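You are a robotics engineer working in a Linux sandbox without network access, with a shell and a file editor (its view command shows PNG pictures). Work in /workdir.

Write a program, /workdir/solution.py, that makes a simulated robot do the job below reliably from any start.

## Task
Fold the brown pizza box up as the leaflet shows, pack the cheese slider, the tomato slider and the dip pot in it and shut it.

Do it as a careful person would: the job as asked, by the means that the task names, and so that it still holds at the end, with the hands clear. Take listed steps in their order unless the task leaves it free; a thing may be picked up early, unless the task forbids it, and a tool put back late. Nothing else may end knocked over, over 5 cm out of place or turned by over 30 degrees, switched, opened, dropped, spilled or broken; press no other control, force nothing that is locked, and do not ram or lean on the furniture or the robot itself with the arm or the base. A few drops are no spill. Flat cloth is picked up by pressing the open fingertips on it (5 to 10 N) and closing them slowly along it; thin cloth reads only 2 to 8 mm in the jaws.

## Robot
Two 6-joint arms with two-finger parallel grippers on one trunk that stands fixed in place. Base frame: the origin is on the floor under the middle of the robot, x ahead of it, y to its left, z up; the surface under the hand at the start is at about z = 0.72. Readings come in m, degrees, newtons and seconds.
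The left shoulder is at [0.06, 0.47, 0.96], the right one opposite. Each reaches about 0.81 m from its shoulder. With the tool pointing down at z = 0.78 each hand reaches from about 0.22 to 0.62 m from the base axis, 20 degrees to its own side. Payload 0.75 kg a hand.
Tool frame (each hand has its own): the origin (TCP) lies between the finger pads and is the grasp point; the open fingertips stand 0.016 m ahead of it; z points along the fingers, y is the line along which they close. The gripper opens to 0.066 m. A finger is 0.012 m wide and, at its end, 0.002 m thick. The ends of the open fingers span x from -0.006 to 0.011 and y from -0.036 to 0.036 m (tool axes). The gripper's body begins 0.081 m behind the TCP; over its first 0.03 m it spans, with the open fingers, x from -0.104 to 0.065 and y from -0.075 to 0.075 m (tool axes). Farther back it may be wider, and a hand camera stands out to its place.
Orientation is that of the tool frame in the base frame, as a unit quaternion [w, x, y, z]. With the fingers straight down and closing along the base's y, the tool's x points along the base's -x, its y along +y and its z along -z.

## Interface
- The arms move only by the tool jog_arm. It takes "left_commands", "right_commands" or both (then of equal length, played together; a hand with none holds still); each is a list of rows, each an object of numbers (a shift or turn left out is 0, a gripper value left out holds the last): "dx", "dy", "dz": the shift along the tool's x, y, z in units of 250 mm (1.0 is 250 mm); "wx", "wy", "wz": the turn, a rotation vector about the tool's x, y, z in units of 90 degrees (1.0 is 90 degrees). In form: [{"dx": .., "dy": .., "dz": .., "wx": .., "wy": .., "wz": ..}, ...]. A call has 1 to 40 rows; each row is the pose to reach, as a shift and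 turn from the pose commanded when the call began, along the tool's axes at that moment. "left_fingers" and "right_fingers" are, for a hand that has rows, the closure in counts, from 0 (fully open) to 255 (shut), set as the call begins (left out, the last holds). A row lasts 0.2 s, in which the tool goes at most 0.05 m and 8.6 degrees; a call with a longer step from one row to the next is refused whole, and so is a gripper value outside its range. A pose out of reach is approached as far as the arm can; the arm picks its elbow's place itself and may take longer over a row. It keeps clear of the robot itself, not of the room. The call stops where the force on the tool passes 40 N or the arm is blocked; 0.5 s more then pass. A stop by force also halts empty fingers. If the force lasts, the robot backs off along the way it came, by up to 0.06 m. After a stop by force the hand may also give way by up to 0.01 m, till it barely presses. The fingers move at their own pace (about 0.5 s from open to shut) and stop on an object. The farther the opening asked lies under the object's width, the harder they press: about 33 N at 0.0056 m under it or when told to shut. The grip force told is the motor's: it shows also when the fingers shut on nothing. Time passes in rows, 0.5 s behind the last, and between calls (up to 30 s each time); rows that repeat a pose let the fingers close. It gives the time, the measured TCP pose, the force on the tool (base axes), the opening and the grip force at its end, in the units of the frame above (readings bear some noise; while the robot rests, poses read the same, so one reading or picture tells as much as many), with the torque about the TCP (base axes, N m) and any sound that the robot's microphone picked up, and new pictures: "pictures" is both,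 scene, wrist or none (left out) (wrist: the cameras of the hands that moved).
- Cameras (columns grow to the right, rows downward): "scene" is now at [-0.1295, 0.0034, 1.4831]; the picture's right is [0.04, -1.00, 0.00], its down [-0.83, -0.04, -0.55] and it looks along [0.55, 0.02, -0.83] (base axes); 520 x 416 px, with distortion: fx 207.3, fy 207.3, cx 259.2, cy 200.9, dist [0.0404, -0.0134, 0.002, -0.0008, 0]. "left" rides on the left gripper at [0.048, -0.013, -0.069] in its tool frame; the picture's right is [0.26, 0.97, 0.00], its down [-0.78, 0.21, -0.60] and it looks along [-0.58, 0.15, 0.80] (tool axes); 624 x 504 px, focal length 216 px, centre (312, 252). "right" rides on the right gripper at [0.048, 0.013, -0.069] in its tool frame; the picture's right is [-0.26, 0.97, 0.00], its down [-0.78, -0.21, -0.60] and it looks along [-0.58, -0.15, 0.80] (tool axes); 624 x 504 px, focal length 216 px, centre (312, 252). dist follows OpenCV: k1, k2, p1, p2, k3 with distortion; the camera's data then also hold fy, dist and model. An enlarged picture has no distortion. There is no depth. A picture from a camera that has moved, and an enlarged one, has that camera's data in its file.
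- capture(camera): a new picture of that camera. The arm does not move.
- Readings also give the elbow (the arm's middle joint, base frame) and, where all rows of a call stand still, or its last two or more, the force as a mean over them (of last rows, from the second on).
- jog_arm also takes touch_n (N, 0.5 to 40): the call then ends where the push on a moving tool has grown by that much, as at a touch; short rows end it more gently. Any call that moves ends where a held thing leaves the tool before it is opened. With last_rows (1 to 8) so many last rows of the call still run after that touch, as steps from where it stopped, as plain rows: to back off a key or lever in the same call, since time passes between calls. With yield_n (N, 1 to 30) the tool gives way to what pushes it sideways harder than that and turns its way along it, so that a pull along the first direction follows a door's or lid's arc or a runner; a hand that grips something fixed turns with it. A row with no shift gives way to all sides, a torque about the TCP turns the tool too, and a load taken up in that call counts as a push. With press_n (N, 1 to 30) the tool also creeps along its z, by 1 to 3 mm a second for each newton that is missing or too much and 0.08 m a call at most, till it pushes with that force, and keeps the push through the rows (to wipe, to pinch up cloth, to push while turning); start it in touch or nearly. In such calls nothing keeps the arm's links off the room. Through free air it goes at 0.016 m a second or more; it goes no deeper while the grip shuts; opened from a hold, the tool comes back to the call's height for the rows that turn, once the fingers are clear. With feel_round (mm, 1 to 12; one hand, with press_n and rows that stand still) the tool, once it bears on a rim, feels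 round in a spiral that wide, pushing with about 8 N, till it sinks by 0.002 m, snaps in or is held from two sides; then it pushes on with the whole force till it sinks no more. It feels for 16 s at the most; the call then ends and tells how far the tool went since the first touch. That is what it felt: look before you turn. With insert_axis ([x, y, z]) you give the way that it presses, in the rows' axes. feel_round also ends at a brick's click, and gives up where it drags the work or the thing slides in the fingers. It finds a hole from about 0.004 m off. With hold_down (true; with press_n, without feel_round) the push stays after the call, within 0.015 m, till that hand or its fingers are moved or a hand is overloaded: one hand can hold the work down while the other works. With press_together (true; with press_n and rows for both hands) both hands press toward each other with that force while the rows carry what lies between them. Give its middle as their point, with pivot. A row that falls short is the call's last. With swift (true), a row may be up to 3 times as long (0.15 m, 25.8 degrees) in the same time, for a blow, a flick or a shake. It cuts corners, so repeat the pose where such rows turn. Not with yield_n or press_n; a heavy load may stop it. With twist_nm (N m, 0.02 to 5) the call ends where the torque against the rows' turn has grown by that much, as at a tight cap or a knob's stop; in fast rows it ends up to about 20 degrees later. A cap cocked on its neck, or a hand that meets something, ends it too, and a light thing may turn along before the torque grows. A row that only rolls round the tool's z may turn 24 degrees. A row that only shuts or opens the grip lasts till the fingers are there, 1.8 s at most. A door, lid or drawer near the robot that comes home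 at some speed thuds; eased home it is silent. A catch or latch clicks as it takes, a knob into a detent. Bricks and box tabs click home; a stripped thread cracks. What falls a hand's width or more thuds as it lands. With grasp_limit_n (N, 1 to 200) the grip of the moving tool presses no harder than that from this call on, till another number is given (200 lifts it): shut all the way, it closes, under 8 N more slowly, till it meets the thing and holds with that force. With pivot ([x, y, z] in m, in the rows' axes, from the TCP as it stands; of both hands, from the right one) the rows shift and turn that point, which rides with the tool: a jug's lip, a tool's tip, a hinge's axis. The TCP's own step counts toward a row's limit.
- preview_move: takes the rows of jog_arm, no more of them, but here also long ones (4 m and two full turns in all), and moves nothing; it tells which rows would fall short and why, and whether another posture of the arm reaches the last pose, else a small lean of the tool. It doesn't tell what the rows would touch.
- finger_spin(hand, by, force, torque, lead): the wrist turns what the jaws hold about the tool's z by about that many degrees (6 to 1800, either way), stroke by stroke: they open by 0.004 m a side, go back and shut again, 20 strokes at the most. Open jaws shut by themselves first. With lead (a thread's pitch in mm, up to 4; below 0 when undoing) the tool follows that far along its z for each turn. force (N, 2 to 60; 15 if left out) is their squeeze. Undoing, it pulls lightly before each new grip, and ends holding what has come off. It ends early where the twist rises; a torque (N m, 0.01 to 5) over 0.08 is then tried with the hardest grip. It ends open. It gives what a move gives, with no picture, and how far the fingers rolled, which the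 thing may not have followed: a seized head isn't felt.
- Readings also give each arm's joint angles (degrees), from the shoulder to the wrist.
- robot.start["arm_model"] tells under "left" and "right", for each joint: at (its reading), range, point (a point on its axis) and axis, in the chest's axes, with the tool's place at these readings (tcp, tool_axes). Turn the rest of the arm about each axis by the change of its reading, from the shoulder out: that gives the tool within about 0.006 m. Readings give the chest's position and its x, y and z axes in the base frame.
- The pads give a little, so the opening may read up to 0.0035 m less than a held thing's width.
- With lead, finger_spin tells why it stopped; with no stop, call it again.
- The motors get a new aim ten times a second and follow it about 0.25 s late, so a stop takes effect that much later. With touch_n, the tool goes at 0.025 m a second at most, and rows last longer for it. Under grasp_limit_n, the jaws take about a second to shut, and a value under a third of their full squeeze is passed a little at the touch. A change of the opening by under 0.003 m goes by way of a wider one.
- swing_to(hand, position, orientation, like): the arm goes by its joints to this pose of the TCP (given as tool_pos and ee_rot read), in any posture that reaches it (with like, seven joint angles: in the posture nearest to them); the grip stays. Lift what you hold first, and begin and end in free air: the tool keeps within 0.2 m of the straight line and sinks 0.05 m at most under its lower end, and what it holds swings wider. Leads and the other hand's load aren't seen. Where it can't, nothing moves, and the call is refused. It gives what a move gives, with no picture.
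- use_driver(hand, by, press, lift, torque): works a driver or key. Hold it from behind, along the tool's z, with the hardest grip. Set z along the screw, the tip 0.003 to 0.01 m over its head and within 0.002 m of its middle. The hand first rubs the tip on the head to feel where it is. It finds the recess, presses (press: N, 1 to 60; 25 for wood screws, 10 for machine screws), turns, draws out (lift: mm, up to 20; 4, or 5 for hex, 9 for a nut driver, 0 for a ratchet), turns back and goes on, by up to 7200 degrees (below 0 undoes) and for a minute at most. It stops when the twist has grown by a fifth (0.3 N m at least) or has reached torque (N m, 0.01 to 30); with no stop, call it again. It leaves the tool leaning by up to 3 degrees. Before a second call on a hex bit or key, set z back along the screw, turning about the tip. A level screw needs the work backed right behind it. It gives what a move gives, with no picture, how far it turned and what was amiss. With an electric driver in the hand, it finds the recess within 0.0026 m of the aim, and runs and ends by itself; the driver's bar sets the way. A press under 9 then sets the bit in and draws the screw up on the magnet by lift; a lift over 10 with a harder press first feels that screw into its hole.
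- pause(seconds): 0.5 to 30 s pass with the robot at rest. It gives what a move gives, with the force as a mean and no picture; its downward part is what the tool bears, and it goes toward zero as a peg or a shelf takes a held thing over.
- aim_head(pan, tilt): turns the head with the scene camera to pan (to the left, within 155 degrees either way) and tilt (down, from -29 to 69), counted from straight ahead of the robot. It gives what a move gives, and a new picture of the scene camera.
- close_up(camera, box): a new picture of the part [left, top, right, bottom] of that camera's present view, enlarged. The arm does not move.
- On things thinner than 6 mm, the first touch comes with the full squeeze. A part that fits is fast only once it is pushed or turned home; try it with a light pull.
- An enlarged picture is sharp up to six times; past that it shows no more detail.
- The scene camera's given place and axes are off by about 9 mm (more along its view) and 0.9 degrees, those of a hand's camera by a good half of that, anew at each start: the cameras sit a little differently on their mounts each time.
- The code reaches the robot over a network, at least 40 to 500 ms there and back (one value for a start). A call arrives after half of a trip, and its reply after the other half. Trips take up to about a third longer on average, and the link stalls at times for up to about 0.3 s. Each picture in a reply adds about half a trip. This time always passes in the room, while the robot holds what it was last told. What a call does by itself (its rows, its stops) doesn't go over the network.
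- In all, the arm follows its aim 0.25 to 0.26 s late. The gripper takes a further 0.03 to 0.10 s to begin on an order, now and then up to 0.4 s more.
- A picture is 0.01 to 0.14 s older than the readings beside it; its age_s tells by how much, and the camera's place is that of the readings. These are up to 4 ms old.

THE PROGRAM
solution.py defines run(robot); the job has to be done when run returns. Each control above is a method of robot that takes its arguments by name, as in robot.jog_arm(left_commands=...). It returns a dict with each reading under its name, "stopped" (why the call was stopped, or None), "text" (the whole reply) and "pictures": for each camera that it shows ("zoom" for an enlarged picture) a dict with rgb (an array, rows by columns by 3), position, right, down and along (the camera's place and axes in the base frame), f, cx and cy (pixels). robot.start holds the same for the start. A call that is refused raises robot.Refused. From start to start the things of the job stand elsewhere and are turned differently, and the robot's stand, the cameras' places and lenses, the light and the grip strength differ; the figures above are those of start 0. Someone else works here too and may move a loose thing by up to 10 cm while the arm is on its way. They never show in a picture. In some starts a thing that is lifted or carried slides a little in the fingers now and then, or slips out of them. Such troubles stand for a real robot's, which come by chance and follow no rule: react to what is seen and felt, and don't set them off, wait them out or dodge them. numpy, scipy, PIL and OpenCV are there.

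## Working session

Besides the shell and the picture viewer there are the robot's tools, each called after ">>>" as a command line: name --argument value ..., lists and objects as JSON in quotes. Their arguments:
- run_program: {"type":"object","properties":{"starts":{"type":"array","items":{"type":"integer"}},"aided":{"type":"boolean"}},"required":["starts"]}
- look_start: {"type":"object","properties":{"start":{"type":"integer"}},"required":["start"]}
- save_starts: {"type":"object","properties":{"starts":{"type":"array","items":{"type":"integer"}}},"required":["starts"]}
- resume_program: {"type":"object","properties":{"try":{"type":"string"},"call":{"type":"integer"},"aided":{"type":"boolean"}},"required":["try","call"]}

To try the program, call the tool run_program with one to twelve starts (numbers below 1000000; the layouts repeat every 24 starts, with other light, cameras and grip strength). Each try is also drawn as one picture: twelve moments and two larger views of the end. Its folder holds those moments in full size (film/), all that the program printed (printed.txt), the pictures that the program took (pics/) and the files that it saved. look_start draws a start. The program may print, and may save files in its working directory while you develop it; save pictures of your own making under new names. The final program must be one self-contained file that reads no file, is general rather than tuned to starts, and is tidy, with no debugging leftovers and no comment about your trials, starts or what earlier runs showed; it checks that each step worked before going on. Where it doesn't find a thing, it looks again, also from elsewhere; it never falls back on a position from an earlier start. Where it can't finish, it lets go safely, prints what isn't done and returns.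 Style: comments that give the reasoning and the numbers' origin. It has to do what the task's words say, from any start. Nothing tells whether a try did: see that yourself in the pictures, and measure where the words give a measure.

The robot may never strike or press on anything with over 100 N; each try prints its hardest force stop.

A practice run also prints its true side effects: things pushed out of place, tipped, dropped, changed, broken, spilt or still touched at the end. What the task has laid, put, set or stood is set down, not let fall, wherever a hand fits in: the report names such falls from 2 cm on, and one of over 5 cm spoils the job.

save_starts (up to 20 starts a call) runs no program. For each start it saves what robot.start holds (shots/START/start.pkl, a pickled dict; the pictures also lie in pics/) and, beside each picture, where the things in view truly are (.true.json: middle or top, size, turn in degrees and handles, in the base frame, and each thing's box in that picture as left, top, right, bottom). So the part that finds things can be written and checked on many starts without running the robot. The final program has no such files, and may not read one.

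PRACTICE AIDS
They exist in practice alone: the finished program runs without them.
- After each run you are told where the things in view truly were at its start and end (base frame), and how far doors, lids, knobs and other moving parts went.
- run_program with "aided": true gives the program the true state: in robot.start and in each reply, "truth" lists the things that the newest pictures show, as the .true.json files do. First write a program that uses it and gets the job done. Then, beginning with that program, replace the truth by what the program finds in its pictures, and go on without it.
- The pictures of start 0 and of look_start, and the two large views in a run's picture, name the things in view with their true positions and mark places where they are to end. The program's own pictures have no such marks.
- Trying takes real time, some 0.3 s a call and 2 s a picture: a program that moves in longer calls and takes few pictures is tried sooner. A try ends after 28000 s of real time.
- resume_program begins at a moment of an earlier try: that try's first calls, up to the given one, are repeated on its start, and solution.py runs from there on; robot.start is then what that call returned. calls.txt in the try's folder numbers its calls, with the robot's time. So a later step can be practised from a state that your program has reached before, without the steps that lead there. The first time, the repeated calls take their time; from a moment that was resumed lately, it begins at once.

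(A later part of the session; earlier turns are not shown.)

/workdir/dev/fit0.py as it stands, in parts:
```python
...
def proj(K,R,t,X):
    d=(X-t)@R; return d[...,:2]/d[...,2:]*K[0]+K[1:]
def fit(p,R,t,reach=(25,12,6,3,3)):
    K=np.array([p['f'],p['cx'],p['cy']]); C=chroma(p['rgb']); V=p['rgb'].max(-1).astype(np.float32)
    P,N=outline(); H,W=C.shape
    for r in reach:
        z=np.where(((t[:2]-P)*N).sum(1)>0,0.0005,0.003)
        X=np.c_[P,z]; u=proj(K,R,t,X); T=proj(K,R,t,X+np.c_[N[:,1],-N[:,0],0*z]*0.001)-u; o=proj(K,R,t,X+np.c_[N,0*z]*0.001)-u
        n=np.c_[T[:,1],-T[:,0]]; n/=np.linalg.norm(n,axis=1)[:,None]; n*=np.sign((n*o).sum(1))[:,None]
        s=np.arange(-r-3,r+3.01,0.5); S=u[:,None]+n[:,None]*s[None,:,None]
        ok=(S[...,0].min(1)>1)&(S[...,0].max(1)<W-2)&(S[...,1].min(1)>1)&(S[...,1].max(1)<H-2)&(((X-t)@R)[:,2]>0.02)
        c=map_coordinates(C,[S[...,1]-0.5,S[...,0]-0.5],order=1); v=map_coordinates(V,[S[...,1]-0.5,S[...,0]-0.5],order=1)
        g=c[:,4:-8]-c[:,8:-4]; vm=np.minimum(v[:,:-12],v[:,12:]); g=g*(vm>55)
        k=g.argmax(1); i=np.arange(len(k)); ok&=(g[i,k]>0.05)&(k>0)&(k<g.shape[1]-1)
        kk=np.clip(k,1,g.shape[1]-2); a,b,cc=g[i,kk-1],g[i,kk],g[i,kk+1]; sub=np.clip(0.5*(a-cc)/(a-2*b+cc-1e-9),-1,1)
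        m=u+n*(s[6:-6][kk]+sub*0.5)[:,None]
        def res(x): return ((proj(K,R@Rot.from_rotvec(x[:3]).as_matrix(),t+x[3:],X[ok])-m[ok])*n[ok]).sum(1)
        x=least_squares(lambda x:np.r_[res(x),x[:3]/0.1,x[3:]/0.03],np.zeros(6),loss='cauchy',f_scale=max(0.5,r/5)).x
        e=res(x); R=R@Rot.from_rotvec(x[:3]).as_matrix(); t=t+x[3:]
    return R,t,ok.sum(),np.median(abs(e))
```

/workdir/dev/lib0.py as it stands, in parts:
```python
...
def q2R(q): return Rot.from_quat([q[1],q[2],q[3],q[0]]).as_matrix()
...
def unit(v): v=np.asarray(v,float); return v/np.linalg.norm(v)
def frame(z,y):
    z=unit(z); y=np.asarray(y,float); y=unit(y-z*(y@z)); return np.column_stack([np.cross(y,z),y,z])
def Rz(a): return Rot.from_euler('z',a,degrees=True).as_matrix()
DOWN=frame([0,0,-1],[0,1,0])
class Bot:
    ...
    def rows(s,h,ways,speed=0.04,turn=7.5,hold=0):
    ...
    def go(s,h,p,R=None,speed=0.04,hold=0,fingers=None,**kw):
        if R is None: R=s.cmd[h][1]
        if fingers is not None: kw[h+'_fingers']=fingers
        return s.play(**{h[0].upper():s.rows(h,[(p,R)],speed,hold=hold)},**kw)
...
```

View /workdir/v/m.png

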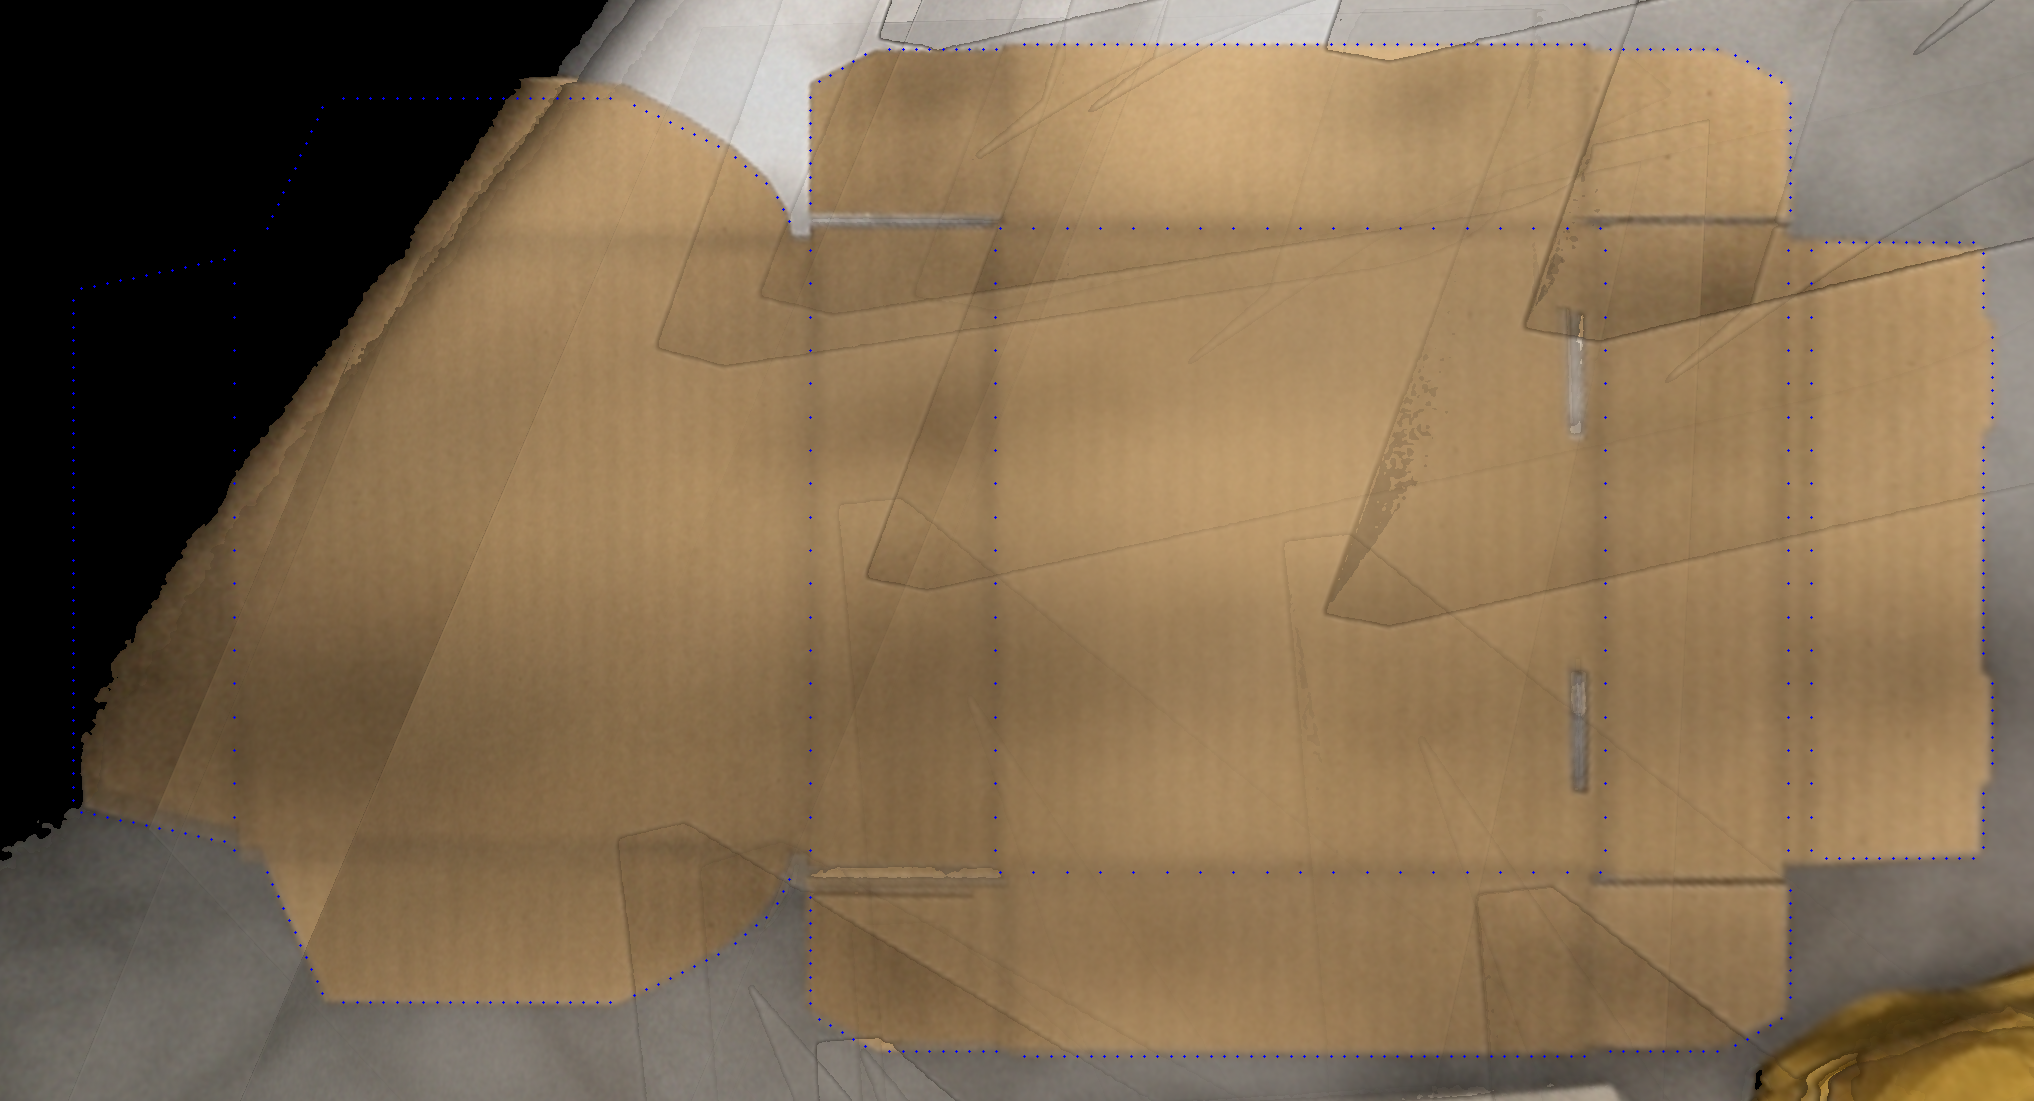

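```bash
cd /workdir && cat > dev/kin.py <<'EOF'
import numpy as np
from scipy.spatial.transform import Rotation as Rot
def rot(axis,a):
    c,s=np.cos(a),np.sin(a)
    if axis=='x': return np.array([[1,0,0],[0,c,-s],[0,s,c]])
    if axis=='y': return np.array([[c,0,s],[0,1,0],[-s,0,c]])
    return np.array([[c,-s,0],[s,c,0],[0,0,1]])
SH={'left':np.array([0.06,0.47,0.96]),'right':np.array([0.06,-0.47,0.96])}
SG={'left':np.array([-1,1,1,-1,1,-1.]),'right':np.array([1,1,1,1,1,1.])}
L1=np.array([0.05955,0,0.3]); L2=0.3; L3=0.1997
TOOL=np.array([[0,0,1],[0,1,0],[-1,0,0.]])
def q6(h,q7): return np.radians(np.delete(np.array(q7,float),2))*SG[h]
def chain(h,q):
    """axes, points, tcp, R"""
    A=[];P=[]; p=SH[h].copy(); R=np.eye(3)
    A.append(R[:,2]);P.append(p);R=R@rot('z',q[0])
    A.append(R[:,1]);P.append(p);R=R@rot('y',q[1]); p=p+R@L1
    A.append(R[:,1]);P.append(p);R=R@rot('y',q[2]-np.pi/2); p=p+R[:,0]*L2
    A.append(R[:,0]);P.append(p);R=R@rot('x',q[3])
    A.append(R[:,1]);P.append(p);R=R@rot('y',q[4])
    A.append(R[:,0]);P.append(p);R=R@rot('x',q[5]); p=p+R[:,0]*L3
    return np.array(A),np.array(P),p,R@TOOL
def fk(h,q): return chain(h,q)[2:]
EOF
python3 - <<'EOF'
import sys,pickle; sys.path.insert(0,'dev')
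from kin import *
from lib0 import q2R
log=pickle.load(open('runs/007_start16/log.pkl','rb'))
for r in log[::3]+[pickle.load(open('shots/0/start.pkl','rb'))]:
  for h in('left','right'):
    q=q6(h,r[h+'_joint angles'])
    A,P,p,R=chain(h,q)
    print(h,r[h+'_joint angles'],(p-r[h+'_tool_pos'])*1000,np.degrees(Rot.from_matrix(R.T@q2R(r[h+'_ee_rot'])).as_rotvec()),(P[2]-r[h+'_elbow'])*1000)
for h in('left','right'):
    m=r['arm_model'][h];A,P,p,R=chain(h,q6(h,m['at'])); print(A*SG[h][:,None]); print(np.array(m['axis']))
EOF
```

```text
left [31.1, -3.6, 0.0, 105.7, 0.4, 78.0, 31.1] [ 0.0315 -0.3743  0.1666] [-0.0538  0.0557 -0.1459] [-0.2396 -0.0688  0.0472]
right [37.7, 67.0, 0.0, 14.8, 0.3, 117.2, 1.4] [-0.1631  0.1622 -0.3257] [ 0.0259 -0.0359  0.0046] [-0.0922  0.0031 -0.5967]
left [31.0, -3.6, 0.0, 105.8, 0.4, 78.0, 31.1] [ 0.2407  0.0595 -0.1444] [-0.0025 -0.0294 -0.0453] [-0.203  -0.0081  0.0472]
right [28.8, 45.4, 0.0, 61.9, -2.4, 91.5, -7.1] [-0.0969  0.2333 -0.0464] [-0.0115 -0.0594  0.0971] [-0.1728  0.15    0.0448]
left [31.0, -3.7, 0.0, 105.9, 0.4, 78.0, 31.1] [-0.3129  0.0321  0.026 ] [ 0.112  -0.0292 -0.0449] [0.4434 0.2644 0.2176]
right [26.9, 22.2, 0.0, 106.5, -3.2, 69.7, -7.7] [ 0.1314 -0.1027  0.2253] [ 0.0678 -0.0453 -0.038 ] [0.357  0.1297 0.2608]
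left [56.4, 37.8, 0.0, 52.0, 0.0, 91.6, 56.1] [0.1088 0.146  0.0547] [0.018  0.0238 0.0441] [-0.2076 -0.143   0.5479]
right [32.6, -1.9, 0.0, 105.5, 0.0, 77.6, 32.4] [-0.3131 -0.3467 -0.2894] [-0.0704 -0.0963 -0.1439] [-0.339  -0.1928 -0.0905]
[[-0.     -0.     -1.    ]
 [ 0.8329  0.5534  0.    ]
 [ 0.8329  0.5534  0.    ]
 [-0.5534  0.8329 -0.004 ]
 [ 0.8329  0.5534 -0.0007]
 [ 0.0142 -0.0201  0.9997]]
[[ 0.      0.     -1.    ]
 [ 0.8329  0.5534  0.    ]
 [ 0.      0.      0.    ]
 [ 0.8329  0.5534  0.    ]
 [-0.5534  0.8329 -0.004 ]
 [ 0.8329  0.5534 -0.0007]
 [ 0.0142 -0.0201  0.9997]]
[[ 0.      0.      1.    ]
 [-0.5395  0.842   0.    ]
 [-0.5395  0.842   0.    ]
 [ 0.8186  0.5245 -0.2341]
 [-0.5396  0.8419 -0.0003]
 [-0.0161 -0.0107 -0.9998]]
[[ 0.      0.      1.    ]
 [-0.5395  0.842   0.    ]
 [ 0.      0.      0.    ]
 [-0.5395  0.842   0.    ]
 [ 0.8186  0.5245 -0.2341]
 [-0.5395  0.842  -0.0004]
 [-0.0161 -0.0108 -0.9998]]
```

```bash
cd /workdir && cat >> dev/kin.py <<'EOF'
LIM=np.radians([[-175,175],[-104,70],[2,178],[-175,175],[-105,126],[-175,175]])
def ik(h,p,R,near=None):
    Rw=R@TOOL.T; w=np.asarray(p)-Rw[:,0]*L3-SH[h]
    q0=np.arctan2(w[1],w[0]); r=np.hypot(w[0],w[1]); d=np.hypot(r,w[2]); l1=np.linalg.norm(L1); off=np.arctan2(L1[0],L1[2])
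    c=(l1*l1+d*d-L2*L2)/(2*l1*d)
    if abs(c)>1: return None
    q1=np.pi/2-np.arctan2(w[2],r)-np.arccos(c)-off
    e=np.array([l1*np.sin(q1+off),l1*np.cos(q1+off)])
    q2=np.arctan2(r-e[0],w[2]-e[1])-q1
    M=(rot('z',q0)@rot('y',q1+q2-np.pi/2)).T@Rw
    out=[]
    for s in(1,-1):
        q4=s*np.arccos(np.clip(M[0,0],-1,1)); q3=np.arctan2(s*M[1,0],-s*M[2,0]); q5=np.arctan2(s*M[0,1],s*M[0,2])
        out.append(np.array([q0,q1,q2,q3,q4,q5]))
    if near is None: return out[0]
    return min(out,key=lambda q:abs(q-near).sum())
def margin(q): return -99 if q is None else np.degrees(np.min(np.minimum(q-LIM[:,0],LIM[:,1]-q)))
EOF
cat > dev/e2.py <<'EOF'
def run(robot):
    b=Bot(robot)
    T={t['name']:t for t in robot.start['truth']}
    c=np.array(T['brown pizza box']['centre']); a=T['brown pizza box']['yaw']-90
    B=Rz(a); rng=np.random.default_rng(1)
    park={'left':[0.35,0.35,1.0],'right':[0.25,-0.5,1.08]}
    log=[]
    def rec(h,kind): log.append(dict(b.r,hand=h,kind=kind,cmd=dict(b.cmd))) 
    for h,o in(('right','left'),('left','right')):
        b.go(o,np.array(b.cmd[o][0])+[0,0,0.08],DOWN)
        b.go(o,park[o],DOWN)
        n=0
        while n<36:
            p=c+B@[rng.uniform(-0.1,0.16),rng.uniform(-0.03,0.25),rng.uniform(0.13,0.26)]
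            if p[0]<0.27: continue
            out=unit((p-SH[h])*[1,1,0])
            z=unit(np.array([0,0,-1])+out*rng.uniform(-0.2,1.3)+np.cross([0,0,1],out)*rng.uniform(-0.6,0.6))
            R=frame(z,np.cross([0,0,1],out))@rot('z',rng.uniform(-2.2,2.2))
            q=ik(h,p,R)
            if margin(q)<8 or q[4]<0.35 or q[2]<0.4: continue
            cam=p+R@[0.048,0,-0.069]; look=R@unit([-0.25,0,0.95]); 
            if look[2]>-0.5: continue
            hit=B.T@(cam+look*(0.72-cam[2])/look[2]-c)
            if abs(hit[1])>0.08 or not -0.12<hit[0]<0.12: continue
            ws=b.rows(h,[(p,R)])
            if min(margin(ik(h,*w)) for w in ws)<3 or min(ik(h,*w)[4] for w in ws)<0.25: continue
            b.go(h,p,R,hold=2,pictures='wrist'); rec(h,'pose'); n+=1
            if n in(3,9):
                for f in(80,160,255,0):
                    b.go(h,p,R,hold=4,fingers=f,pictures='wrist'); rec(h,'fing')
    pickle.dump(log,open('log.pkl','wb'))
EOF
cat dev/lib0.py dev/kin.py dev/e2.py > solution.py
```

```text
(no output)
```

>>> run_program --starts '[5,15]' --aided true

```text
start 5: the program ran to its end; ended at 293 s after 92 calls; force stops 0; side effects: none; picture: runs/008_start5/film.png
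truly, at the start (base frame, m): brown pizza box middle [0.385, -0.107, 0.721], turned 133.0 degrees; cheese slider middle [0.586, 0.17, 0.745], turned 40.0 degrees; brown pizza box inside top [0.383, -0.108, 0.723], turned 133.0 degrees; tomato slider middle [0.53, 0.238, 0.745], turned 80.0 degrees; dip pot middle [0.642, 0.103, 0.738], turned 40.0 degrees; brown pizza box left side middle [0.47, -0.197, 0.721], turned to 0.0 degrees (shut 90.0, open 0.0); brown pizza box back wall middle [0.298, -0.189, 0.721], turned to -0.0 degrees (shut 90.0, open 0.0); brown pizza box left back ear middle [0.384, -0.278, 0.721], turned to 0.0 degrees (shut 90.0, open 0.0); brown pizza box front wall middle [0.472, -0.025, 0.721], turned to -0.0 degrees (shut 90.0, open 0.0); brown pizza box right side middle [0.3, -0.017, 0.721], turned to 0.0 degrees (shut 90.0, open 0.0); brown pizza box left front ear middle [0.555, -0.117, 0.721], turned to -0.0 degrees (shut 90.0, open 0.0); brown pizza box right back ear middle [0.214, -0.097, 0.721], turned to 0.0 degrees (shut 90.0, open 0.0); brown pizza box wall top middle [0.494, -0.004, 0.721], turned to -0.0 degrees (shut 90.0, open 0.0); brown pizza box lid middle [0.215, -0.267, 0.721], turned to 0.0 degrees (shut 90.0, open 0.0); brown pizza box inner wall middle [0.516, 0.017, 0.721], turned to -0.0 degrees (shut 90.0, open 0.0); brown pizza box right front ear middle [0.385, 0.064, 0.721], turned to -0.0 degrees (shut 90.0, open 0.0)
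truly, at the end (base frame, m): brown pizza box middle [0.385, -0.107, 0.721], turned 133.0 degrees; cheese slider middle [0.586, 0.17, 0.745], turned 40.0 degrees; brown pizza box inside top [0.383, -0.108, 0.723], turned 133.0 degrees; tomato slider middle [0.53, 0.238, 0.745], turned 80.0 degrees; brown pizza box right side middle [0.3, -0.017, 0.721], turned to 0.0 degrees (shut 90.0, open 0.0); brown pizza box right back ear middle [0.214, -0.097, 0.721], turned to 0.0 degrees (shut 90.0, open 0.0); brown pizza box back wall middle [0.298, -0.189, 0.721], turned to -0.0 degrees (shut 90.0, open 0.0); brown pizza box right front ear middle [0.385, 0.064, 0.721], turned to -0.0 degrees (shut 90.0, open 0.0); brown pizza box right lid wing middle [0.134, -0.187, 0.721], turned to 0.0 degrees (shut 90.0, open 0.0); brown pizza box front wall middle [0.472, -0.025, 0.721], turned to -0.0 degrees (shut 90.0, open 0.0); brown pizza box lid middle [0.215, -0.267, 0.721], turned to 0.0 degrees (shut 90.0, open 0.0); brown pizza box wall top middle [0.494, -0.004, 0.721], turned to -0.0 degrees (shut 90.0, open 0.0); brown pizza box left side middle [0.47, -0.197, 0.721], turned to 0.0 degrees (shut 90.0, open 0.0); brown pizza box left back ear middle [0.384, -0.278, 0.721], turned to 0.0 degrees (shut 90.0, open 0.0); brown pizza box inner wall middle [0.516, 0.017, 0.721], turned to -0.0 degrees (shut 90.0, open 0.0); brown pizza box left front ear middle [0.555, -0.117, 0.721], turned to -0.0 degrees (shut 90.0, open 0.0)
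truly, parts that move: brown pizza box left side turns from 90 (shut) to 0 (open) degrees: 0 at the start, 0 to 0 on the way, 0 at the end; brown pizza box back wall turns from 90 (shut) to 0 (open) degrees: -0 at the start, -0 to -0 on the way, -0 at the end; brown pizza box left back ear turns from 90 (shut) to 0 (open) degrees: 0 at the start, 0 to 0 on the way, 0 at the end; brown pizza box front wall turns from 90 (shut) to 0 (open) degrees: -0 at the start, -0 to -0 on the way, -0 at the end; brown pizza box right side turns from 90 (shut) to 0 (open) degrees: 0 at the start, 0 to 0 on the way, 0 at the end; brown pizza box left front ear turns from 90 (shut) to 0 (open) degrees: -0 at the start, -0 to -0 on the way, -0 at the end; brown pizza box right back ear turns from 90 (shut) to 0 (open) degrees: 0 at the start, 0 to 0 on the way, 0 at the end; brown pizza box wall top turns from 90 (shut) to 0 (open) degrees: -0 at the start, -0 to -0 on the way, -0 at the end

start 15: the program ran to its end; ended at 296 s after 92 calls; force stops 0; side effects: none; picture: runs/008_start15/film.png
truly, at the start (base frame, m): brown pizza box middle [0.373, -0.154, 0.721], turned 130.0 degrees; cheese slider middle [0.592, 0.201, 0.745], turned -19.0 degrees; brown pizza box inside top [0.372, -0.156, 0.723], turned 130.0 degrees; tomato slider middle [0.622, 0.284, 0.745], turned 21.0 degrees; dip pot middle [0.563, 0.118, 0.738], turned -19.0 degrees; brown pizza box right side middle [0.293, -0.06, 0.721], turned to 0.0 degrees (shut 90.0, open 0.0); brown pizza box back wall middle [0.282, -0.232, 0.721], turned to -0.0 degrees (shut 90.0, open 0.0); brown pizza box right back ear middle [0.203, -0.136, 0.721], turned to 0.0 degrees (shut 90.0,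 open 0.0); brown pizza box front wall middle [0.464, -0.077, 0.721], turned to -0.0 degrees (shut 90.0, open 0.0); brown pizza box right front ear middle [0.382, 0.016, 0.721], turned to -0.0 degrees (shut 90.0, open 0.0); brown pizza box wall top middle [0.487, -0.057, 0.721], turned to -0.0 degrees (shut 90.0, open 0.0); brown pizza box left side middle [0.453, -0.249, 0.721], turned to 0.0 degrees (shut 90.0, open 0.0); brown pizza box inner wall middle [0.511, -0.038, 0.721], turned to -0.0 degrees (shut 90.0, open 0.0); brown pizza box left back ear middle [0.364, -0.325, 0.721], turned to 0.0 degrees (shut 90.0, open 0.0); brown pizza box left front ear middle [0.543, -0.173, 0.721], turned to -0.0 degrees (shut 90.0, open 0.0); brown pizza box lid middle [0.195, -0.306, 0.721], turned to 0.0 degrees (shut 90.0, open 0.0)
truly, at the end (base frame, m): brown pizza box middle [0.373, -0.154, 0.721], turned 130.0 degrees; cheese slider middle [0.592, 0.201, 0.745], turned -19.0 degrees; brown pizza box inside top [0.372, -0.156, 0.723], turned 130.0 degrees; tomato slider middle [0.622, 0.284, 0.745], turned 21.0 degrees; brown pizza box right front ear middle [0.382, 0.016, 0.721], turned to -0.0 degrees (shut 90.0, open 0.0); brown pizza box right side middle [0.293, -0.06, 0.721], turned to 0.0 degrees (shut 90.0, open 0.0); brown pizza box front wall middle [0.464, -0.077, 0.721], turned to -0.0 degrees (shut 90.0, open 0.0); brown pizza box wall top middle [0.487, -0.057, 0.721], turned to -0.0 degrees (shut 90.0, open 0.0); brown pizza box inner wall middle [0.511, -0.038, 0.721], turned to -0.0 degrees (shut 90.0, open 0.0); brown pizza box right back ear middle [0.203, -0.136, 0.721], turned to 0.0 degrees (shut 90.0, open 0.0); brown pizza box back wall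 middle [0.282, -0.232, 0.721], turned to -0.0 degrees (shut 90.0, open 0.0); brown pizza box left front ear middle [0.543, -0.173, 0.721], turned to -0.0 degrees (shut 90.0, open 0.0); brown pizza box left lid wing middle [0.266, -0.394, 0.721], turned to 0.0 degrees (shut 90.0, open 0.0); order tray middle [0.592, 0.201, 0.724], turned -19.0 degrees; brown pizza box left side middle [0.453, -0.249, 0.721], turned to 0.0 degrees (shut 90.0, open 0.0); brown pizza box right lid wing middle [0.119, -0.221, 0.721], turned to 0.0 degrees (shut 90.0, open 0.0)
truly, parts that move: brown pizza box right side turns from 90 (shut) to 0 (open) degrees: 0 at the start, 0 to 0 on the way, 0 at the end; brown pizza box back wall turns from 90 (shut) to 0 (open) degrees: -0 at the start, -0 to -0 on the way, -0 at the end; brown pizza box right back ear turns from 90 (shut) to 0 (open) degrees: 0 at the start, 0 to 0 on the way, 0 at the end; brown pizza box front wall turns from 90 (shut) to 0 (open) degrees: -0 at the start, -0 to -0 on the way, -0 at the end; brown pizza box right front ear turns from 90 (shut) to 0 (open) degrees: -0 at the start, -0 to -0 on the way, -0 at the end; brown pizza box wall top turns from 90 (shut) to 0 (open) degrees: -0 at the start, -0 to -0 on the way, -0 at the end; brown pizza box left side turns from 90 (shut) to 0 (open) degrees: 0 at the start, 0 to 0 on the way, 0 at the end; brown pizza box inner wall turns from 90 (shut) to 0 (open) degrees: -0 at the start, -0 to -0 on the way, -0 at the end
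```

```bash
ls /workdir/runs
```

```text
003_start8
004_start8
005_start8
006_start8
007_start16
008_start15
008_start5
```

```bash
cd /workdir && ls -la --time-style=full-iso runs/008_start5/ runs/008_start15 | grep -E "log|film.png"; cat > dev/cal1.py <<'EOF'
import sys; sys.path.insert(0,'/workdir/dev')
from kin import *
from fit0 import *
from lib0 import q2R
import pickle
np.set_printoptions(precision=2,suppress=True,linewidth=200)
for run in sys.argv[1:]:
    log=pickle.load(open(f'runs/{run}/log.pkl','rb'))
    T={t['name']:t for t in log[0]['truth']}
    c=np.array(T['brown pizza box']['centre']);c[2]=0.72; B=rot('z',np.radians(T['brown pizza box']['yaw']-90))
    out=[]
    for r in log:
        h=r['hand']; p=r['pictures'][h]; R0=B.T@np.column_stack([p['right'],p['down'],p['along']]); t0=B.T@(p['position']-c)
        R,t,n,e=fit(p,R0,t0,reach=(30,20,12,6,3,3))
        pt,Rt=np.array(r[h+'_tool_pos']),q2R(r[h+'_ee_rot'])
        out.append(dict(h=h,kind=r['kind'],q=q6(h,r[h+'_joint angles']),p=pt,R=Rt,Rc=B@R,tc=c+B@t,Rc0=B@R0,tc0=c+B@t0,n=n,e=e,cmd=r['cmd'][h],F=r[h+'_wrist_force'],M=r[h+'_moment'],c=c))
    pickle.dump(out,open(f'runs/{run}/cal.pkl','wb'))
    print([(o['n'].item(),round(o['e'].item(),2)) for o in out[::3]])
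    for o in(out[0],out[-1]): print(o['R'].T@(o['tc0']-o['p'])*1000,(o['R'].T@o['Rc0']).round(4).tolist())
EOF
python3 dev/cal1.py 008_start5 008_start15
cat > dev/cal2.py <<'EOF'
import sys; sys.path.insert(0,'/workdir/dev')
from kin import *
import pickle
from scipy.optimize import least_squares
np.set_printoptions(precision=2,suppress=True,linewidth=200)
def gtorque(h,q):
    A,P,p,R=chain(h,q)
    ms=[(0.8,P[1]+(P[2]-P[1])*0.7,1),(0.8,P[2]+(P[4]-P[2])*0.55,2),(0.4,P[4]+(p-P[4])*0.25,4),(0.6,p+R@[-0.015,0,-0.10],5)]
    tau=np.zeros(6)
    for m,x,j in ms:
        for k in range(j+1): tau[k]+=A[k]@np.cross(x-P[k],[0,0,-9.81*m])
    return tau
if __name__=='__main__':
  for run in sys.argv[1:]:
    D=pickle.load(open(f'runs/{run}/cal.pkl','rb'))
    for h in('right','left'):
        S=[o for o in D if o['h']==h and o['kind']=='pose' and o['e']<0.45 and o['n']>110]
        tm=S[0]['R'].T@(S[0]['tc0']-S[0]['p']); Rm=S[0]['R'].T@S[0]['Rc0']
        for o in S:
            o['tau']=gtorque(h,o['q']); o['lag']=ik(h,*o['cmd'],near=o['q'])-o['q']
        for mode in('off','off+flex','off+flex+sign','all'):
            def res(x,raw=False):
                out=[]
                for o in S:
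                    dq=x[:6].copy()
                    if 'flex' in mode or mode=='all': dq+=x[12:18]*o['tau']
                    if 'sign' in mode or mode=='all': dq+=x[18:24]*np.tanh(o['tau']/0.02)
                    if mode=='all': dq+=x[24:30]*o['lag']*57
                    p0,R0=fk(h,o['q']); p,R=fk(h,o['q']+dq); p=p+o['p']-p0
                    Rc=R@Rm@Rot.from_rotvec(x[6:9]).as_matrix(); tc=p+R@(tm+x[9:12])
                    ref=o['c']; Rb=Rot.from_rotvec([0,0,x[32]]).as_matrix()
                    a=Rc.T@(Rb@(np.zeros(3))+ref+[x[30],x[31],0]-tc); b=o['Rc'].T@(ref-o['tc'])
                    out.append(np.r_[Rc@(a-b)*1000,Rot.from_matrix(Rb@o['Rc']@Rc.T).as_rotvec()*200])
                if raw: return np.array(out)
                return np.r_[np.ravel(out),x[:6]/0.05,x[6:9]/0.02,x[9:12]/0.01,x[12:30]/0.05,x[30:32]/0.0005,x[32]/0.005]
            x=least_squares(res,np.zeros(33),loss='soft_l1').x; e=res(x,True)
            print(run,h,len(S),mode,'rms mm',np.sqrt((e[:,:3]**2).mean(0)),'deg',np.sqrt((e[:,3:]**2).mean(0))/200*57.3)
            if mode!='off+flex': print('   off',np.degrees(x[:6]),'cam',np.degrees(x[6:9]),x[9:12]*1000,'flex',np.degrees(x[12:18]),'sign',np.degrees(x[18:24]),'lag',x[24:30]*57)
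EOF
python3 dev/cal2.py 008_start5 008_start15
```

```text
-rw-r--r-- 1 agent agent  1126783 1970-01-01 00:00:00.000000000 +0000 film.png
-rw-r--r-- 1 agent agent 83534019 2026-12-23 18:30:18.520769475 +0000 log.pkl
-rw-r--r-- 1 agent agent  1199684 1970-01-01 00:00:00.000000000 +0000 film.png
-rw-r--r-- 1 agent agent 83531573 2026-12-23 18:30:19.332769438 +0000 log.pkl
[(124, 0.4), (92, 0.17), (101, 0.16), (172, 0.22), (63, 0.11), (60, 0.44), (173, 0.27), (22, 0.05), (158, 0.12), (115, 0.35), (163, 0.44), (181, 0.28), (120, 0.13), (71, 0.16), (140, 0.28), (158, 0.32), (132, 0.23), (168, 0.14), (194, 0.19), (135, 0.32), (135, 0.34), (141, 0.24), (252, 0.33), (200, 0.34), (259, 0.28), (226, 0.26), (170, 0.35), (241, 0.38), (216, 0.34), (155, 0.26)]
[ 47.94  13.13 -69.58] [[-0.2536, -0.7758, -0.5778], [0.9673, -0.203, -0.152], [0.0007, -0.5973, 0.8019]]
[ 48.24 -13.66 -69.9 ] [[0.2585, -0.7748, -0.5769], [0.966, 0.2062, 0.156], [-0.002, -0.5977, 0.8018]]
[(145, 0.32), (116, 0.17), (119, 0.16), (146, 0.28), (163, 0.2), (131, 0.14), (214, 0.17), (106, 0.12), (124, 0.11), (178, 0.25), (154, 0.35), (181, 0.1), (248, 0.55), (141, 0.16), (232, 0.24), (202, 0.21), (133, 0.31), (132, 0.36), (216, 0.37), (151, 0.33), (152, 0.29), (255, 0.33), (197, 0.25), (259, 0.25), (183, 0.21), (129, 0.19), (199, 0.24), (165, 0.21), (261, 0.28), (223, 0.22)]
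[ 47.71  12.69 -69.53] [[-0.2547, -0.7763, -0.5767], [0.9671, -0.2049, -0.1512], [-0.0009, -0.5961, 0.8028]]
[ 48.29 -12.74 -70.16] [[0.2578, -0.7757, -0.5761], [0.9661, 0.2068, 0.1541], [-0.0004, -0.5964, 0.8027]]
008_start5 right 23 off rms mm [0.84 1.58 1.52] deg [0.68 0.79 0.29]
   off [-0.88  0.64 -1.02  2.34  1.02 -2.45] cam [-0.59  0.31 -0.09] [ 6.91 -3.17 -0.05] flex [-0.  0. -0. -0. -0. -0.] sign [-0. -0. -0. -0. -0.  0.] lag [ 0.  0.  0. -0. -0.  0.]
008_start5 right 23 off+flex rms mm [0.85 1.57 1.36] deg [0.67 0.79 0.3 ]
008_start5 right 23 off+flex+sign rms mm [0.79 1.56 1.36] deg [0.67 0.8  0.29]
   off [-0.86  0.62 -1.11  2.3   0.96 -2.43] cam [-0.59  0.33 -0.07] [ 6.97 -3.22 -0.41] flex [-0.   -0.07  0.31  0.06 -0.94  0.25] sign [-0.    0.62 -1.11  0.02  0.06 -0.02] lag [ 0.  0. -0.  0. -0. -0.]
008_start5 right 23 all rms mm [0.83 1.59 1.34] deg [0.66 0.8  0.29]
   off [-0.87  0.6  -1.18  2.28  1.   -2.45] cam [-0.58  0.31 -0.08] [ 7.   -3.21 -0.08] flex [-0.   -0.07  0.34  0.17 -0.86  0.24] sign [ 0.    0.6  -1.18 -0.    0.06 -0.03] lag [ 0.02 -0.04  0.04  0.12  0.19  0.14]
008_start5 left 35 off rms mm [1.03 1.51 3.43] deg [1.   0.77 0.21]
   off [ 0.1  -0.57  0.87 -0.86 -1.28 -3.29] cam [0.27 0.78 0.07] [ 2.09 -2.22  3.53] flex [-0.  0. -0. -0. -0. -0.] sign [-0.  0. -0. -0.  0.  0.] lag [-0.  0.  0.  0. -0.  0.]
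008_start5 left 35 off+flex rms mm [0.99 1.54 3.4 ] deg [0.99 0.78 0.22]
008_start5 left 35 off+flex+sign rms mm [1.03 1.45 3.43] deg [1.   0.76 0.22]
   off [ 0.17 -0.59  0.48 -0.92 -1.31 -3.17] cam [0.27 0.78 0.08] [ 1.85 -2.34  4.59] flex [-0.    0.03  0.08  1.12  0.03 -0.01] sign [ 0.   -0.59  0.48 -0.22 -0.07 -0.02] lag [-0.  0.  0. -0. -0.  0.]
008_start5 left 35 all rms mm [0.91 1.43 3.47] deg [1.   0.74 0.22]
   off [ 0.15 -0.6   0.47 -1.02 -1.37 -3.28] cam [0.24 0.75 0.06] [ 1.83 -2.38  4.86] flex [-0.    0.02  0.09  1.24 -0.04 -0.46] sign [-0.   -0.6   0.47 -0.25 -0.   -0.04] lag [ 0.02 -0.03  0.   -0.27 -0.07 -0.02]
008_start15 right 32 off rms mm [1.4  1.51 1.28] deg [0.65 0.53 0.3 ]
   off [ 1.62  0.87 -0.33 -4.81 -0.36 -5.58] cam [-0.58  0.28 -0.22] [ 5.98 -5.76  4.83] flex [-0.  0.  0.  0. -0. -0.] sign [ 0.  0.  0.  0. -0.  0.] lag [-0. -0.  0.  0.  0. -0.]
008_start15 right 32 off+flex rms mm [1.43 1.45 1.22] deg [0.6  0.55 0.3 ]
008_start15 right 32 off+flex+sign rms mm [1.43 1.46 1.21] deg [0.6  0.55 0.3 ]
   off [ 1.56  0.79 -0.33 -4.72 -0.35 -5.59] cam [-0.6   0.25 -0.25] [ 6.27 -5.53  3.48] flex [ 0.   -0.05  0.03 -0.43 -0.63  0.63] sign [-0.    0.79 -0.33 -0.02  0.02  0.01] lag [ 0.  0.  0. -0.  0. -0.]
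008_start15 right 32 all rms mm [1.38 1.42 1.23] deg [0.59 0.56 0.31]
   off [ 1.54  0.8  -0.35 -4.71 -0.4  -5.6 ] cam [-0.6   0.24 -0.25] [ 6.32 -5.51  3.  ] flex [ 0.   -0.05  0.03 -0.55 -0.64  0.6 ] sign [-0.    0.8  -0.35 -0.01  0.02  0.01] lag [-0.15 -0.11 -0.09  0.01 -0.08 -0.01]
008_start15 left 36 off rms mm [1.45 1.11 1.69] deg [0.47 0.36 0.22]
   off [ 0.23  0.1  -0.08  0.5   1.73  2.1 ] cam [ 0.   -0.74 -0.08] [-5.12 -1.83  8.67] flex [ 0.  0.  0. -0. -0. -0.] sign [ 0. -0.  0. -0. -0.  0.] lag [ 0. -0. -0. -0.  0.  0.]
008_start15 left 36 off+flex rms mm [1.33 1.07 1.6 ] deg [0.48 0.36 0.22]
008_start15 left 36 off+flex+sign rms mm [1.28 1.07 1.57] deg [0.49 0.34 0.23]
   off [ 0.23  0.45 -0.65  0.52  1.64  2.08] cam [-0.01 -0.74 -0.08] [-5.07 -1.96  7.84] flex [ 0.   -0.06  0.21  0.34  0.05  0.93] sign [-0.    0.45 -0.65 -0.14  0.15  0.02] lag [-0.  0. -0. -0.  0. -0.]
008_start15 left 36 all rms mm [1.23 1.03 1.57] deg [0.49 0.35 0.22]
   off [ 0.21  0.42 -0.65  0.38  1.62  2.02] cam [-0.02 -0.76 -0.1 ] [-5.22 -1.92  8.21] flex [ 0.   -0.06  0.23  0.62 -0.02  0.96] sign [-0.    0.42 -0.65 -0.19  0.14  0.02] lag [-0.01 -0.02 -0.05 -0.27 -0.12 -0.09]
```

```bash
cd /workdir && sed -i 's/    return R,t,ok.sum(),np.median(abs(e))/    fit.last=(X[ok],m[ok],n[ok],K)\n    return R,t,ok.sum(),np.median(abs(e))/' dev/fit0.py && sed -i "s/M=r\[h+'_moment'\],c=c/M=r[h+'_moment'],c=c,B=B,match=fit.last/" dev/cal1.py && python3 dev/cal1.py 008_start5 008_start15 >/dev/null; cat > dev/cal3.py <<'EOF'
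import sys; sys.path.insert(0,'/workdir/dev')
from cal2 import *
from fit0 import proj
for run in sys.argv[1:]:
    D=pickle.load(open(f'runs/{run}/cal.pkl','rb'))
    for h in('right','left'):
        S=[o for o in D if o['h']==h and o['kind']=='pose' and o['e']<0.45 and o['n']>110]
        tm=S[0]['R'].T@(S[0]['tc0']-S[0]['p']); Rm=S[0]['R'].T@S[0]['Rc0']
        for o in S:
            o['tau']=gtorque(h,o['q']); o['lag']=ik(h,*o['cmd'],near=o['q'])-o['q']
        def one(o,x,dq):
            p0,R0=fk(h,o['q']); p,R=fk(h,o['q']+dq); p=p+o['p']-p0
            Rc=R@Rm@Rot.from_rotvec(x[6:9]).as_matrix(); tc=p+R@(tm+x[9:12])
            X,m,n,K=o['match']; W=X@(rot('z',x[32])@o['B']).T+o['c']+[x[30],x[31],0]
            return ((proj(K,Rc,tc,W)-m)*n).sum(1)
        for mode in('off','flex','sign','all'):
            def dqf(o,x):
                dq=x[:6].copy()
                if mode!='off': dq+=x[12:18]*o['tau']
                if mode in('sign','all'): dq+=x[18:24]*np.tanh(o['tau']/0.02)*[0,0,0,1,1,1]
                if mode=='all': dq+=x[24:30]*o['lag']*57
                return dq
            def res(x): return np.r_[np.concatenate([one(o,x,dqf(o,x))[::2] for o in S]),x[:6]/0.05,x[6:9]/0.02,x[9:12]/0.01,x[12:30]/0.05,x[30:32]/0.0001,x[32]/0.001]
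            x=least_squares(res,np.zeros(33) if mode=='off' else x,loss='soft_l1',f_scale=0.5).x
            e=[np.median(abs(one(o,x,dqf(o,x)))) for o in S]
            print(run,h,mode,'median px',np.median(e).round(2),np.max(e).round(2),'own',np.median([o['e'] for o in S]).round(2))
            print('   off',np.degrees(x[:6]),'cam',np.degrees(x[6:9]),x[9:12]*1000,'flex',np.degrees(x[12:18]),'sign',np.degrees(x[18:24]),'lag',x[24:30]*57)
        d=[]
        for o in S:
            y=least_squares(lambda y:np.r_[one(o,x,dqf(o,x)+y),y/np.radians(0.1)],np.zeros(6),loss='soft_l1',f_scale=0.5).x
            d.append(np.r_[np.degrees(y),(fk(h,o['q']+y)[0]-fk(h,o['q'])[0])*1000])
        print('  per-image rms',np.sqrt(np.mean(np.square(d),0)))
EOF
python3 dev/cal3.py 008_start5 008_start15
```

```text
008_start5 right off median px 0.51 1.03 own 0.26
   off [-0.87  0.51 -0.7   2.3   0.72 -2.62] cam [-0.29  0.19 -0.04] [ 5.74 -3.23 -1.01] flex [ 0.  0.  0.  0. -0. -0.] sign [-0. -0.  0. -0.  0.  0.] lag [-0.  0. -0.  0.  0. -0.]
008_start5 right flex median px 0.52 0.97 own 0.26
   off [-0.86  0.67 -1.09  2.3   0.7  -2.61] cam [-0.28  0.18 -0.05] [ 5.71 -3.18 -1.46] flex [ 0.   -0.01  0.09 -0.08 -0.3   1.77] sign [ 0. -0.  0. -0.  0. -0.] lag [0. 0. 0. 0. 0. 0.]
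008_start5 right sign median px 0.57 1.01 own 0.26
   off [-0.84  0.71 -0.99  2.27  0.67 -2.56] cam [-0.3   0.19 -0.05] [ 5.79 -3.12 -1.64] flex [ 0.   -0.01  0.07 -0.31 -0.48  7.4 ] sign [ 0.    0.    0.    0.04  0.04 -0.2 ] lag [ 0. -0. -0. -0. -0. -0.]
008_start5 right all median px 0.54 0.97 own 0.26
   off [-0.86  0.62 -0.85  2.29  0.65 -2.52] cam [-0.25  0.13 -0.09] [ 5.46 -2.72 -1.42] flex [-0.   -0.01  0.04 -0.32 -0.46  6.8 ] sign [-0.   -0.   -0.    0.03  0.05 -0.15] lag [ 0.03 -0.08 -0.04 -0.01  0.08  0.09]
  per-image rms [0.05 0.1  0.12 0.09 0.19 0.13 0.39 0.35 0.85]
008_start5 left off median px 0.47 1.17 own 0.26
   off [ 0.02  0.09  0.11 -1.   -1.06 -3.21] cam [0.33 0.77 0.06] [ 2.08 -1.99  0.6 ] flex [-0. -0. -0.  0.  0. -0.] sign [ 0. -0. -0.  0.  0. -0.] lag [ 0. -0. -0.  0.  0.  0.]
008_start5 left flex median px 0.5 1.15 own 0.26
   off [ 0.04 -0.15  0.21 -0.99 -1.13 -3.23] cam [0.35 0.77 0.07] [ 1.96 -1.98  0.79] flex [ 0.    0.02  0.01 -0.01  0.08  0.83] sign [ 0. -0.  0. -0.  0. -0.] lag [-0.  0.  0.  0. -0.  0.]
008_start5 left sign median px 0.5 1.08 own 0.26
   off [ 0.03 -0.13  0.22 -0.98 -1.19 -3.21] cam [0.34 0.75 0.06] [ 2.   -1.9   0.84] flex [ 0.    0.01  0.    0.19  0.06 -1.28] sign [ 0.    0.   -0.   -0.06  0.05  0.07] lag [ 0. -0. -0. -0. -0.  0.]
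008_start5 left all median px 0.48 1.14 own 0.26
   off [ 0.07 -0.25  0.33 -0.98 -1.23 -3.22] cam [0.31 0.74 0.06] [ 2.21 -1.96  0.83] flex [-0.    0.02  0.01  0.27  0.01 -2.48] sign [-0.    0.   -0.   -0.06  0.1   0.11] lag [ 0.07  0.01  0.02 -0.   -0.02  0.  ]
  per-image rms [0.08 0.1  0.07 0.11 0.12 0.1  0.63 0.55 0.74]
008_start15 right off median px 0.46 1.06 own 0.2
   off [ 1.32  0.64  0.01 -4.54 -0.55 -5.65] cam [-0.47  0.06 -0.16] [ 5.4  -5.13  4.35] flex [-0. -0.  0. -0. -0. -0.] sign [ 0.  0.  0. -0. -0.  0.] lag [ 0. -0. -0. -0.  0.  0.]
008_start15 right flex median px 0.39 1.04 own 0.2
   off [ 1.36  1.82 -0.7  -4.5  -0.38 -5.65] cam [-0.52  0.03 -0.18] [ 5.83 -4.97  2.61] flex [-0.   -0.07  0.01 -0.5  -0.56  1.27] sign [ 0. -0. -0. -0.  0.  0.] lag [ 0.  0. -0. -0.  0.  0.]
008_start15 right sign median px 0.36 1.05 own 0.2
   off [ 1.36  1.87 -0.71 -4.51 -0.37 -5.64] cam [-0.53  0.03 -0.18] [ 5.88 -4.88  2.49] flex [ 0.   -0.07  0.01 -0.6  -0.63  0.75] sign [ 0.   -0.   -0.    0.02  0.01  0.  ] lag [ 0. -0.  0. -0.  0. -0.]
008_start15 right all median px 0.35 1.06 own 0.2
   off [ 1.34  1.76 -0.7  -4.48 -0.41 -5.73] cam [-0.5   0.04 -0.17] [ 5.81 -5.06  2.52] flex [ 0.   -0.06  0.02 -0.68 -0.56  0.3 ] sign [ 0.    0.   -0.    0.03  0.01  0.01] lag [-0.1  -0.06 -0.06  0.08 -0.02 -0.02]
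  per-image rms [0.16 0.17 0.16 0.21 0.22 0.31 0.84 0.63 1.  ]
008_start15 left off median px 0.47 0.84 own 0.25
   off [ 0.32  0.45 -0.34  0.41  1.84  1.98] cam [ 0.11 -1.07 -0.13] [-5.   -0.14  4.98] flex [ 0. -0. -0.  0.  0.  0.] sign [ 0.  0. -0.  0. -0.  0.] lag [ 0.  0. -0.  0.  0.  0.]
008_start15 left flex median px 0.44 0.86 own 0.25
   off [ 0.25  0.65 -0.61  0.46  1.76  1.98] cam [ 0.15 -1.03 -0.12] [-5.38 -0.32  5.57] flex [ 0.   -0.01  0.03 -0.14  0.23  0.94] sign [-0. -0. -0. -0.  0. -0.] lag [ 0.  0. -0.  0.  0. -0.]
008_start15 left sign median px 0.43 0.85 own 0.25
   off [ 0.24  0.65 -0.62  0.46  1.75  1.98] cam [ 0.15 -1.03 -0.12] [-5.41 -0.34  5.59] flex [ 0.   -0.01  0.03 -0.04  0.24  1.52] sign [-0.    0.   -0.   -0.03  0.01 -0.02] lag [-0. -0.  0.  0. -0. -0.]
008_start15 left all median px 0.43 0.95 own 0.25
   off [ 0.25  0.62 -0.54  0.47  1.75  2.09] cam [ 0.15 -1.03 -0.12] [-5.43 -0.39  5.86] flex [-0.   -0.01  0.01 -0.1   0.35  0.  ] sign [ 0.   -0.   -0.    0.   -0.01  0.05] lag [-0.06  0.02  0.01  0.02  0.03 -0.19]
  per-image rms [0.08 0.08 0.05 0.11 0.11 0.09 0.59 0.46 0.7 ]
```

```bash
cd /workdir && python3 - <<'EOF'
import pickle,numpy as np,sys,cv2
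sys.path.insert(0,'dev')
from kin import *
from PIL import Image
log=pickle.load(open('runs/008_start15/log.pkl','rb'))
ims=[]
for h in('right','left'):
    S=[r for r in log if r['hand']==h and r['kind']=='fing'][4:]
    for r in S:
        a=r['pictures'][h]['rgb'][150:400,160:460].astype(float)
        a=(255*(a/255)**0.5).astype(np.uint8)
        ims.append(cv2.resize(a,None,fx=1.6,fy=1.6,interpolation=cv2.INTER_CUBIC)); print(h,r[h+'_finger_gap'])
Image.fromarray(np.vstack([np.hstack(ims[:4]),np.hstack(ims[4:])])).save('v/m.png')
D=pickle.load(open('runs/008_start15/cal.pkl','rb'))
np.set_printoptions(precision=2,suppress=True,linewidth=200)
prev=None
for o in [o for o in D if o['kind']=='pose'][:14]:
    qc=ik(o['h'],*o['cmd'],near=o['q'])
    print(np.degrees(qc-o['q']),'dq',np.degrees(qc-prev).round() if prev is not None else '',(o['p']-o['cmd'][0])*1000,o['F']); prev=qc
EOF
```

```text
right 0.0448
right 0.0249
right 0.0
right 0.0659
left 0.045
left 0.0251
left 0.0
left 0.0659
[ 0.31  0.51  0.36 -0.38 -0.14  0.72] dq  [2.22 0.72 5.9 ] [0.9, 0.7, 2.7]
[ 0.31 -0.17  0.66 -0.09 -0.38 -0.14] dq [ -1.  26. -46.   4.  34. -95.] [ 2.37 -0.88  1.49] [-5.7, -7.8, -0.5]
[-0.   -1.05  0.39  0.21 -0.08 -0.65] dq [ 13. -21.  39.  -5. -24. -24.] [ 0.92  0.18 -6.6 ] [2.7, 5.6, -0.6]
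[-0.27 -0.33 -0.23 -0.    0.14  0.47] dq [-4.  1. -4.  1.  2. 69.] [-1.85  0.33 -3.42] [-1.3, -2.4, -0.8]
[ 0.03  0.58 -0.61 -0.28  0.03  0.08] dq [ -16.   -1.  -12.   20.    8. -119.] [-2.48 -1.1   1.34] [-6.3, -3.5, -1.2]
[ 0.28  0.7  -0.94 -0.03  0.4   0.18] dq [ 11.  24. -19. -21.   7.  20.] [ 0.97 -2.9   1.86] [-4.4, -7.4, 0.8]
[-0.02 -0.91  0.98 -0.25 -0.62  0.7 ] dq [-12. -29.  52.  12. -39.  69.] [ 1.28  1.95 -2.94] [4.5, 3.6, -0.9]
[ 0.19 -1.64  3.32  0.36 -1.72  1.3 ] dq [ 26.  40. -72. -18.  50. 123.] [2.82 0.62 1.21] [-2.3, -8.6, 0.2]
[-0.34 -0.7   0.06  0.42  0.15 -0.53] dq [  -7.  -44.   66.   10.  -34. -128.] [-0.96  1.53 -4.63] [0.7, 4.0, -1.0]
[ 0.24 -0.12  0.42 -1.02 -0.24  1.29] dq [ -8. -23.  43. -17. -47. 140.] [1.7  0.4  0.77] [3.0, 2.4, -0.6]
[ 0.37  0.63 -0.73 -0.1   0.45 -0.58] dq [   1.   11.  -33.   21.   54. -185.] [-0.24 -2.94  0.37] [-1.2, -3.8, -0.4]
[ 0.25  0.27 -0.19  0.04 -0.18 -0.37] dq [  6.  33. -34. -16.  -1. -36.] [ 1.22 -2.37  1.36] [-2.5, -5.9, -0.2]
[ 0.13 -0.27 -0.1   0.21  0.16 -0.15] dq [ -2. -36.  36.   9. -19. 161.] [ 1.5  -1.16 -2.32] [2.4, 4.5, 0.5]
[ 0.31  0.1   0.05  0.   -0.21 -0.24] dq [  -8.   47.  -64.   16.   34. -171.] [ 2.09 -2.36  0.96] [-2.8, -4.7, -0.5]
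```

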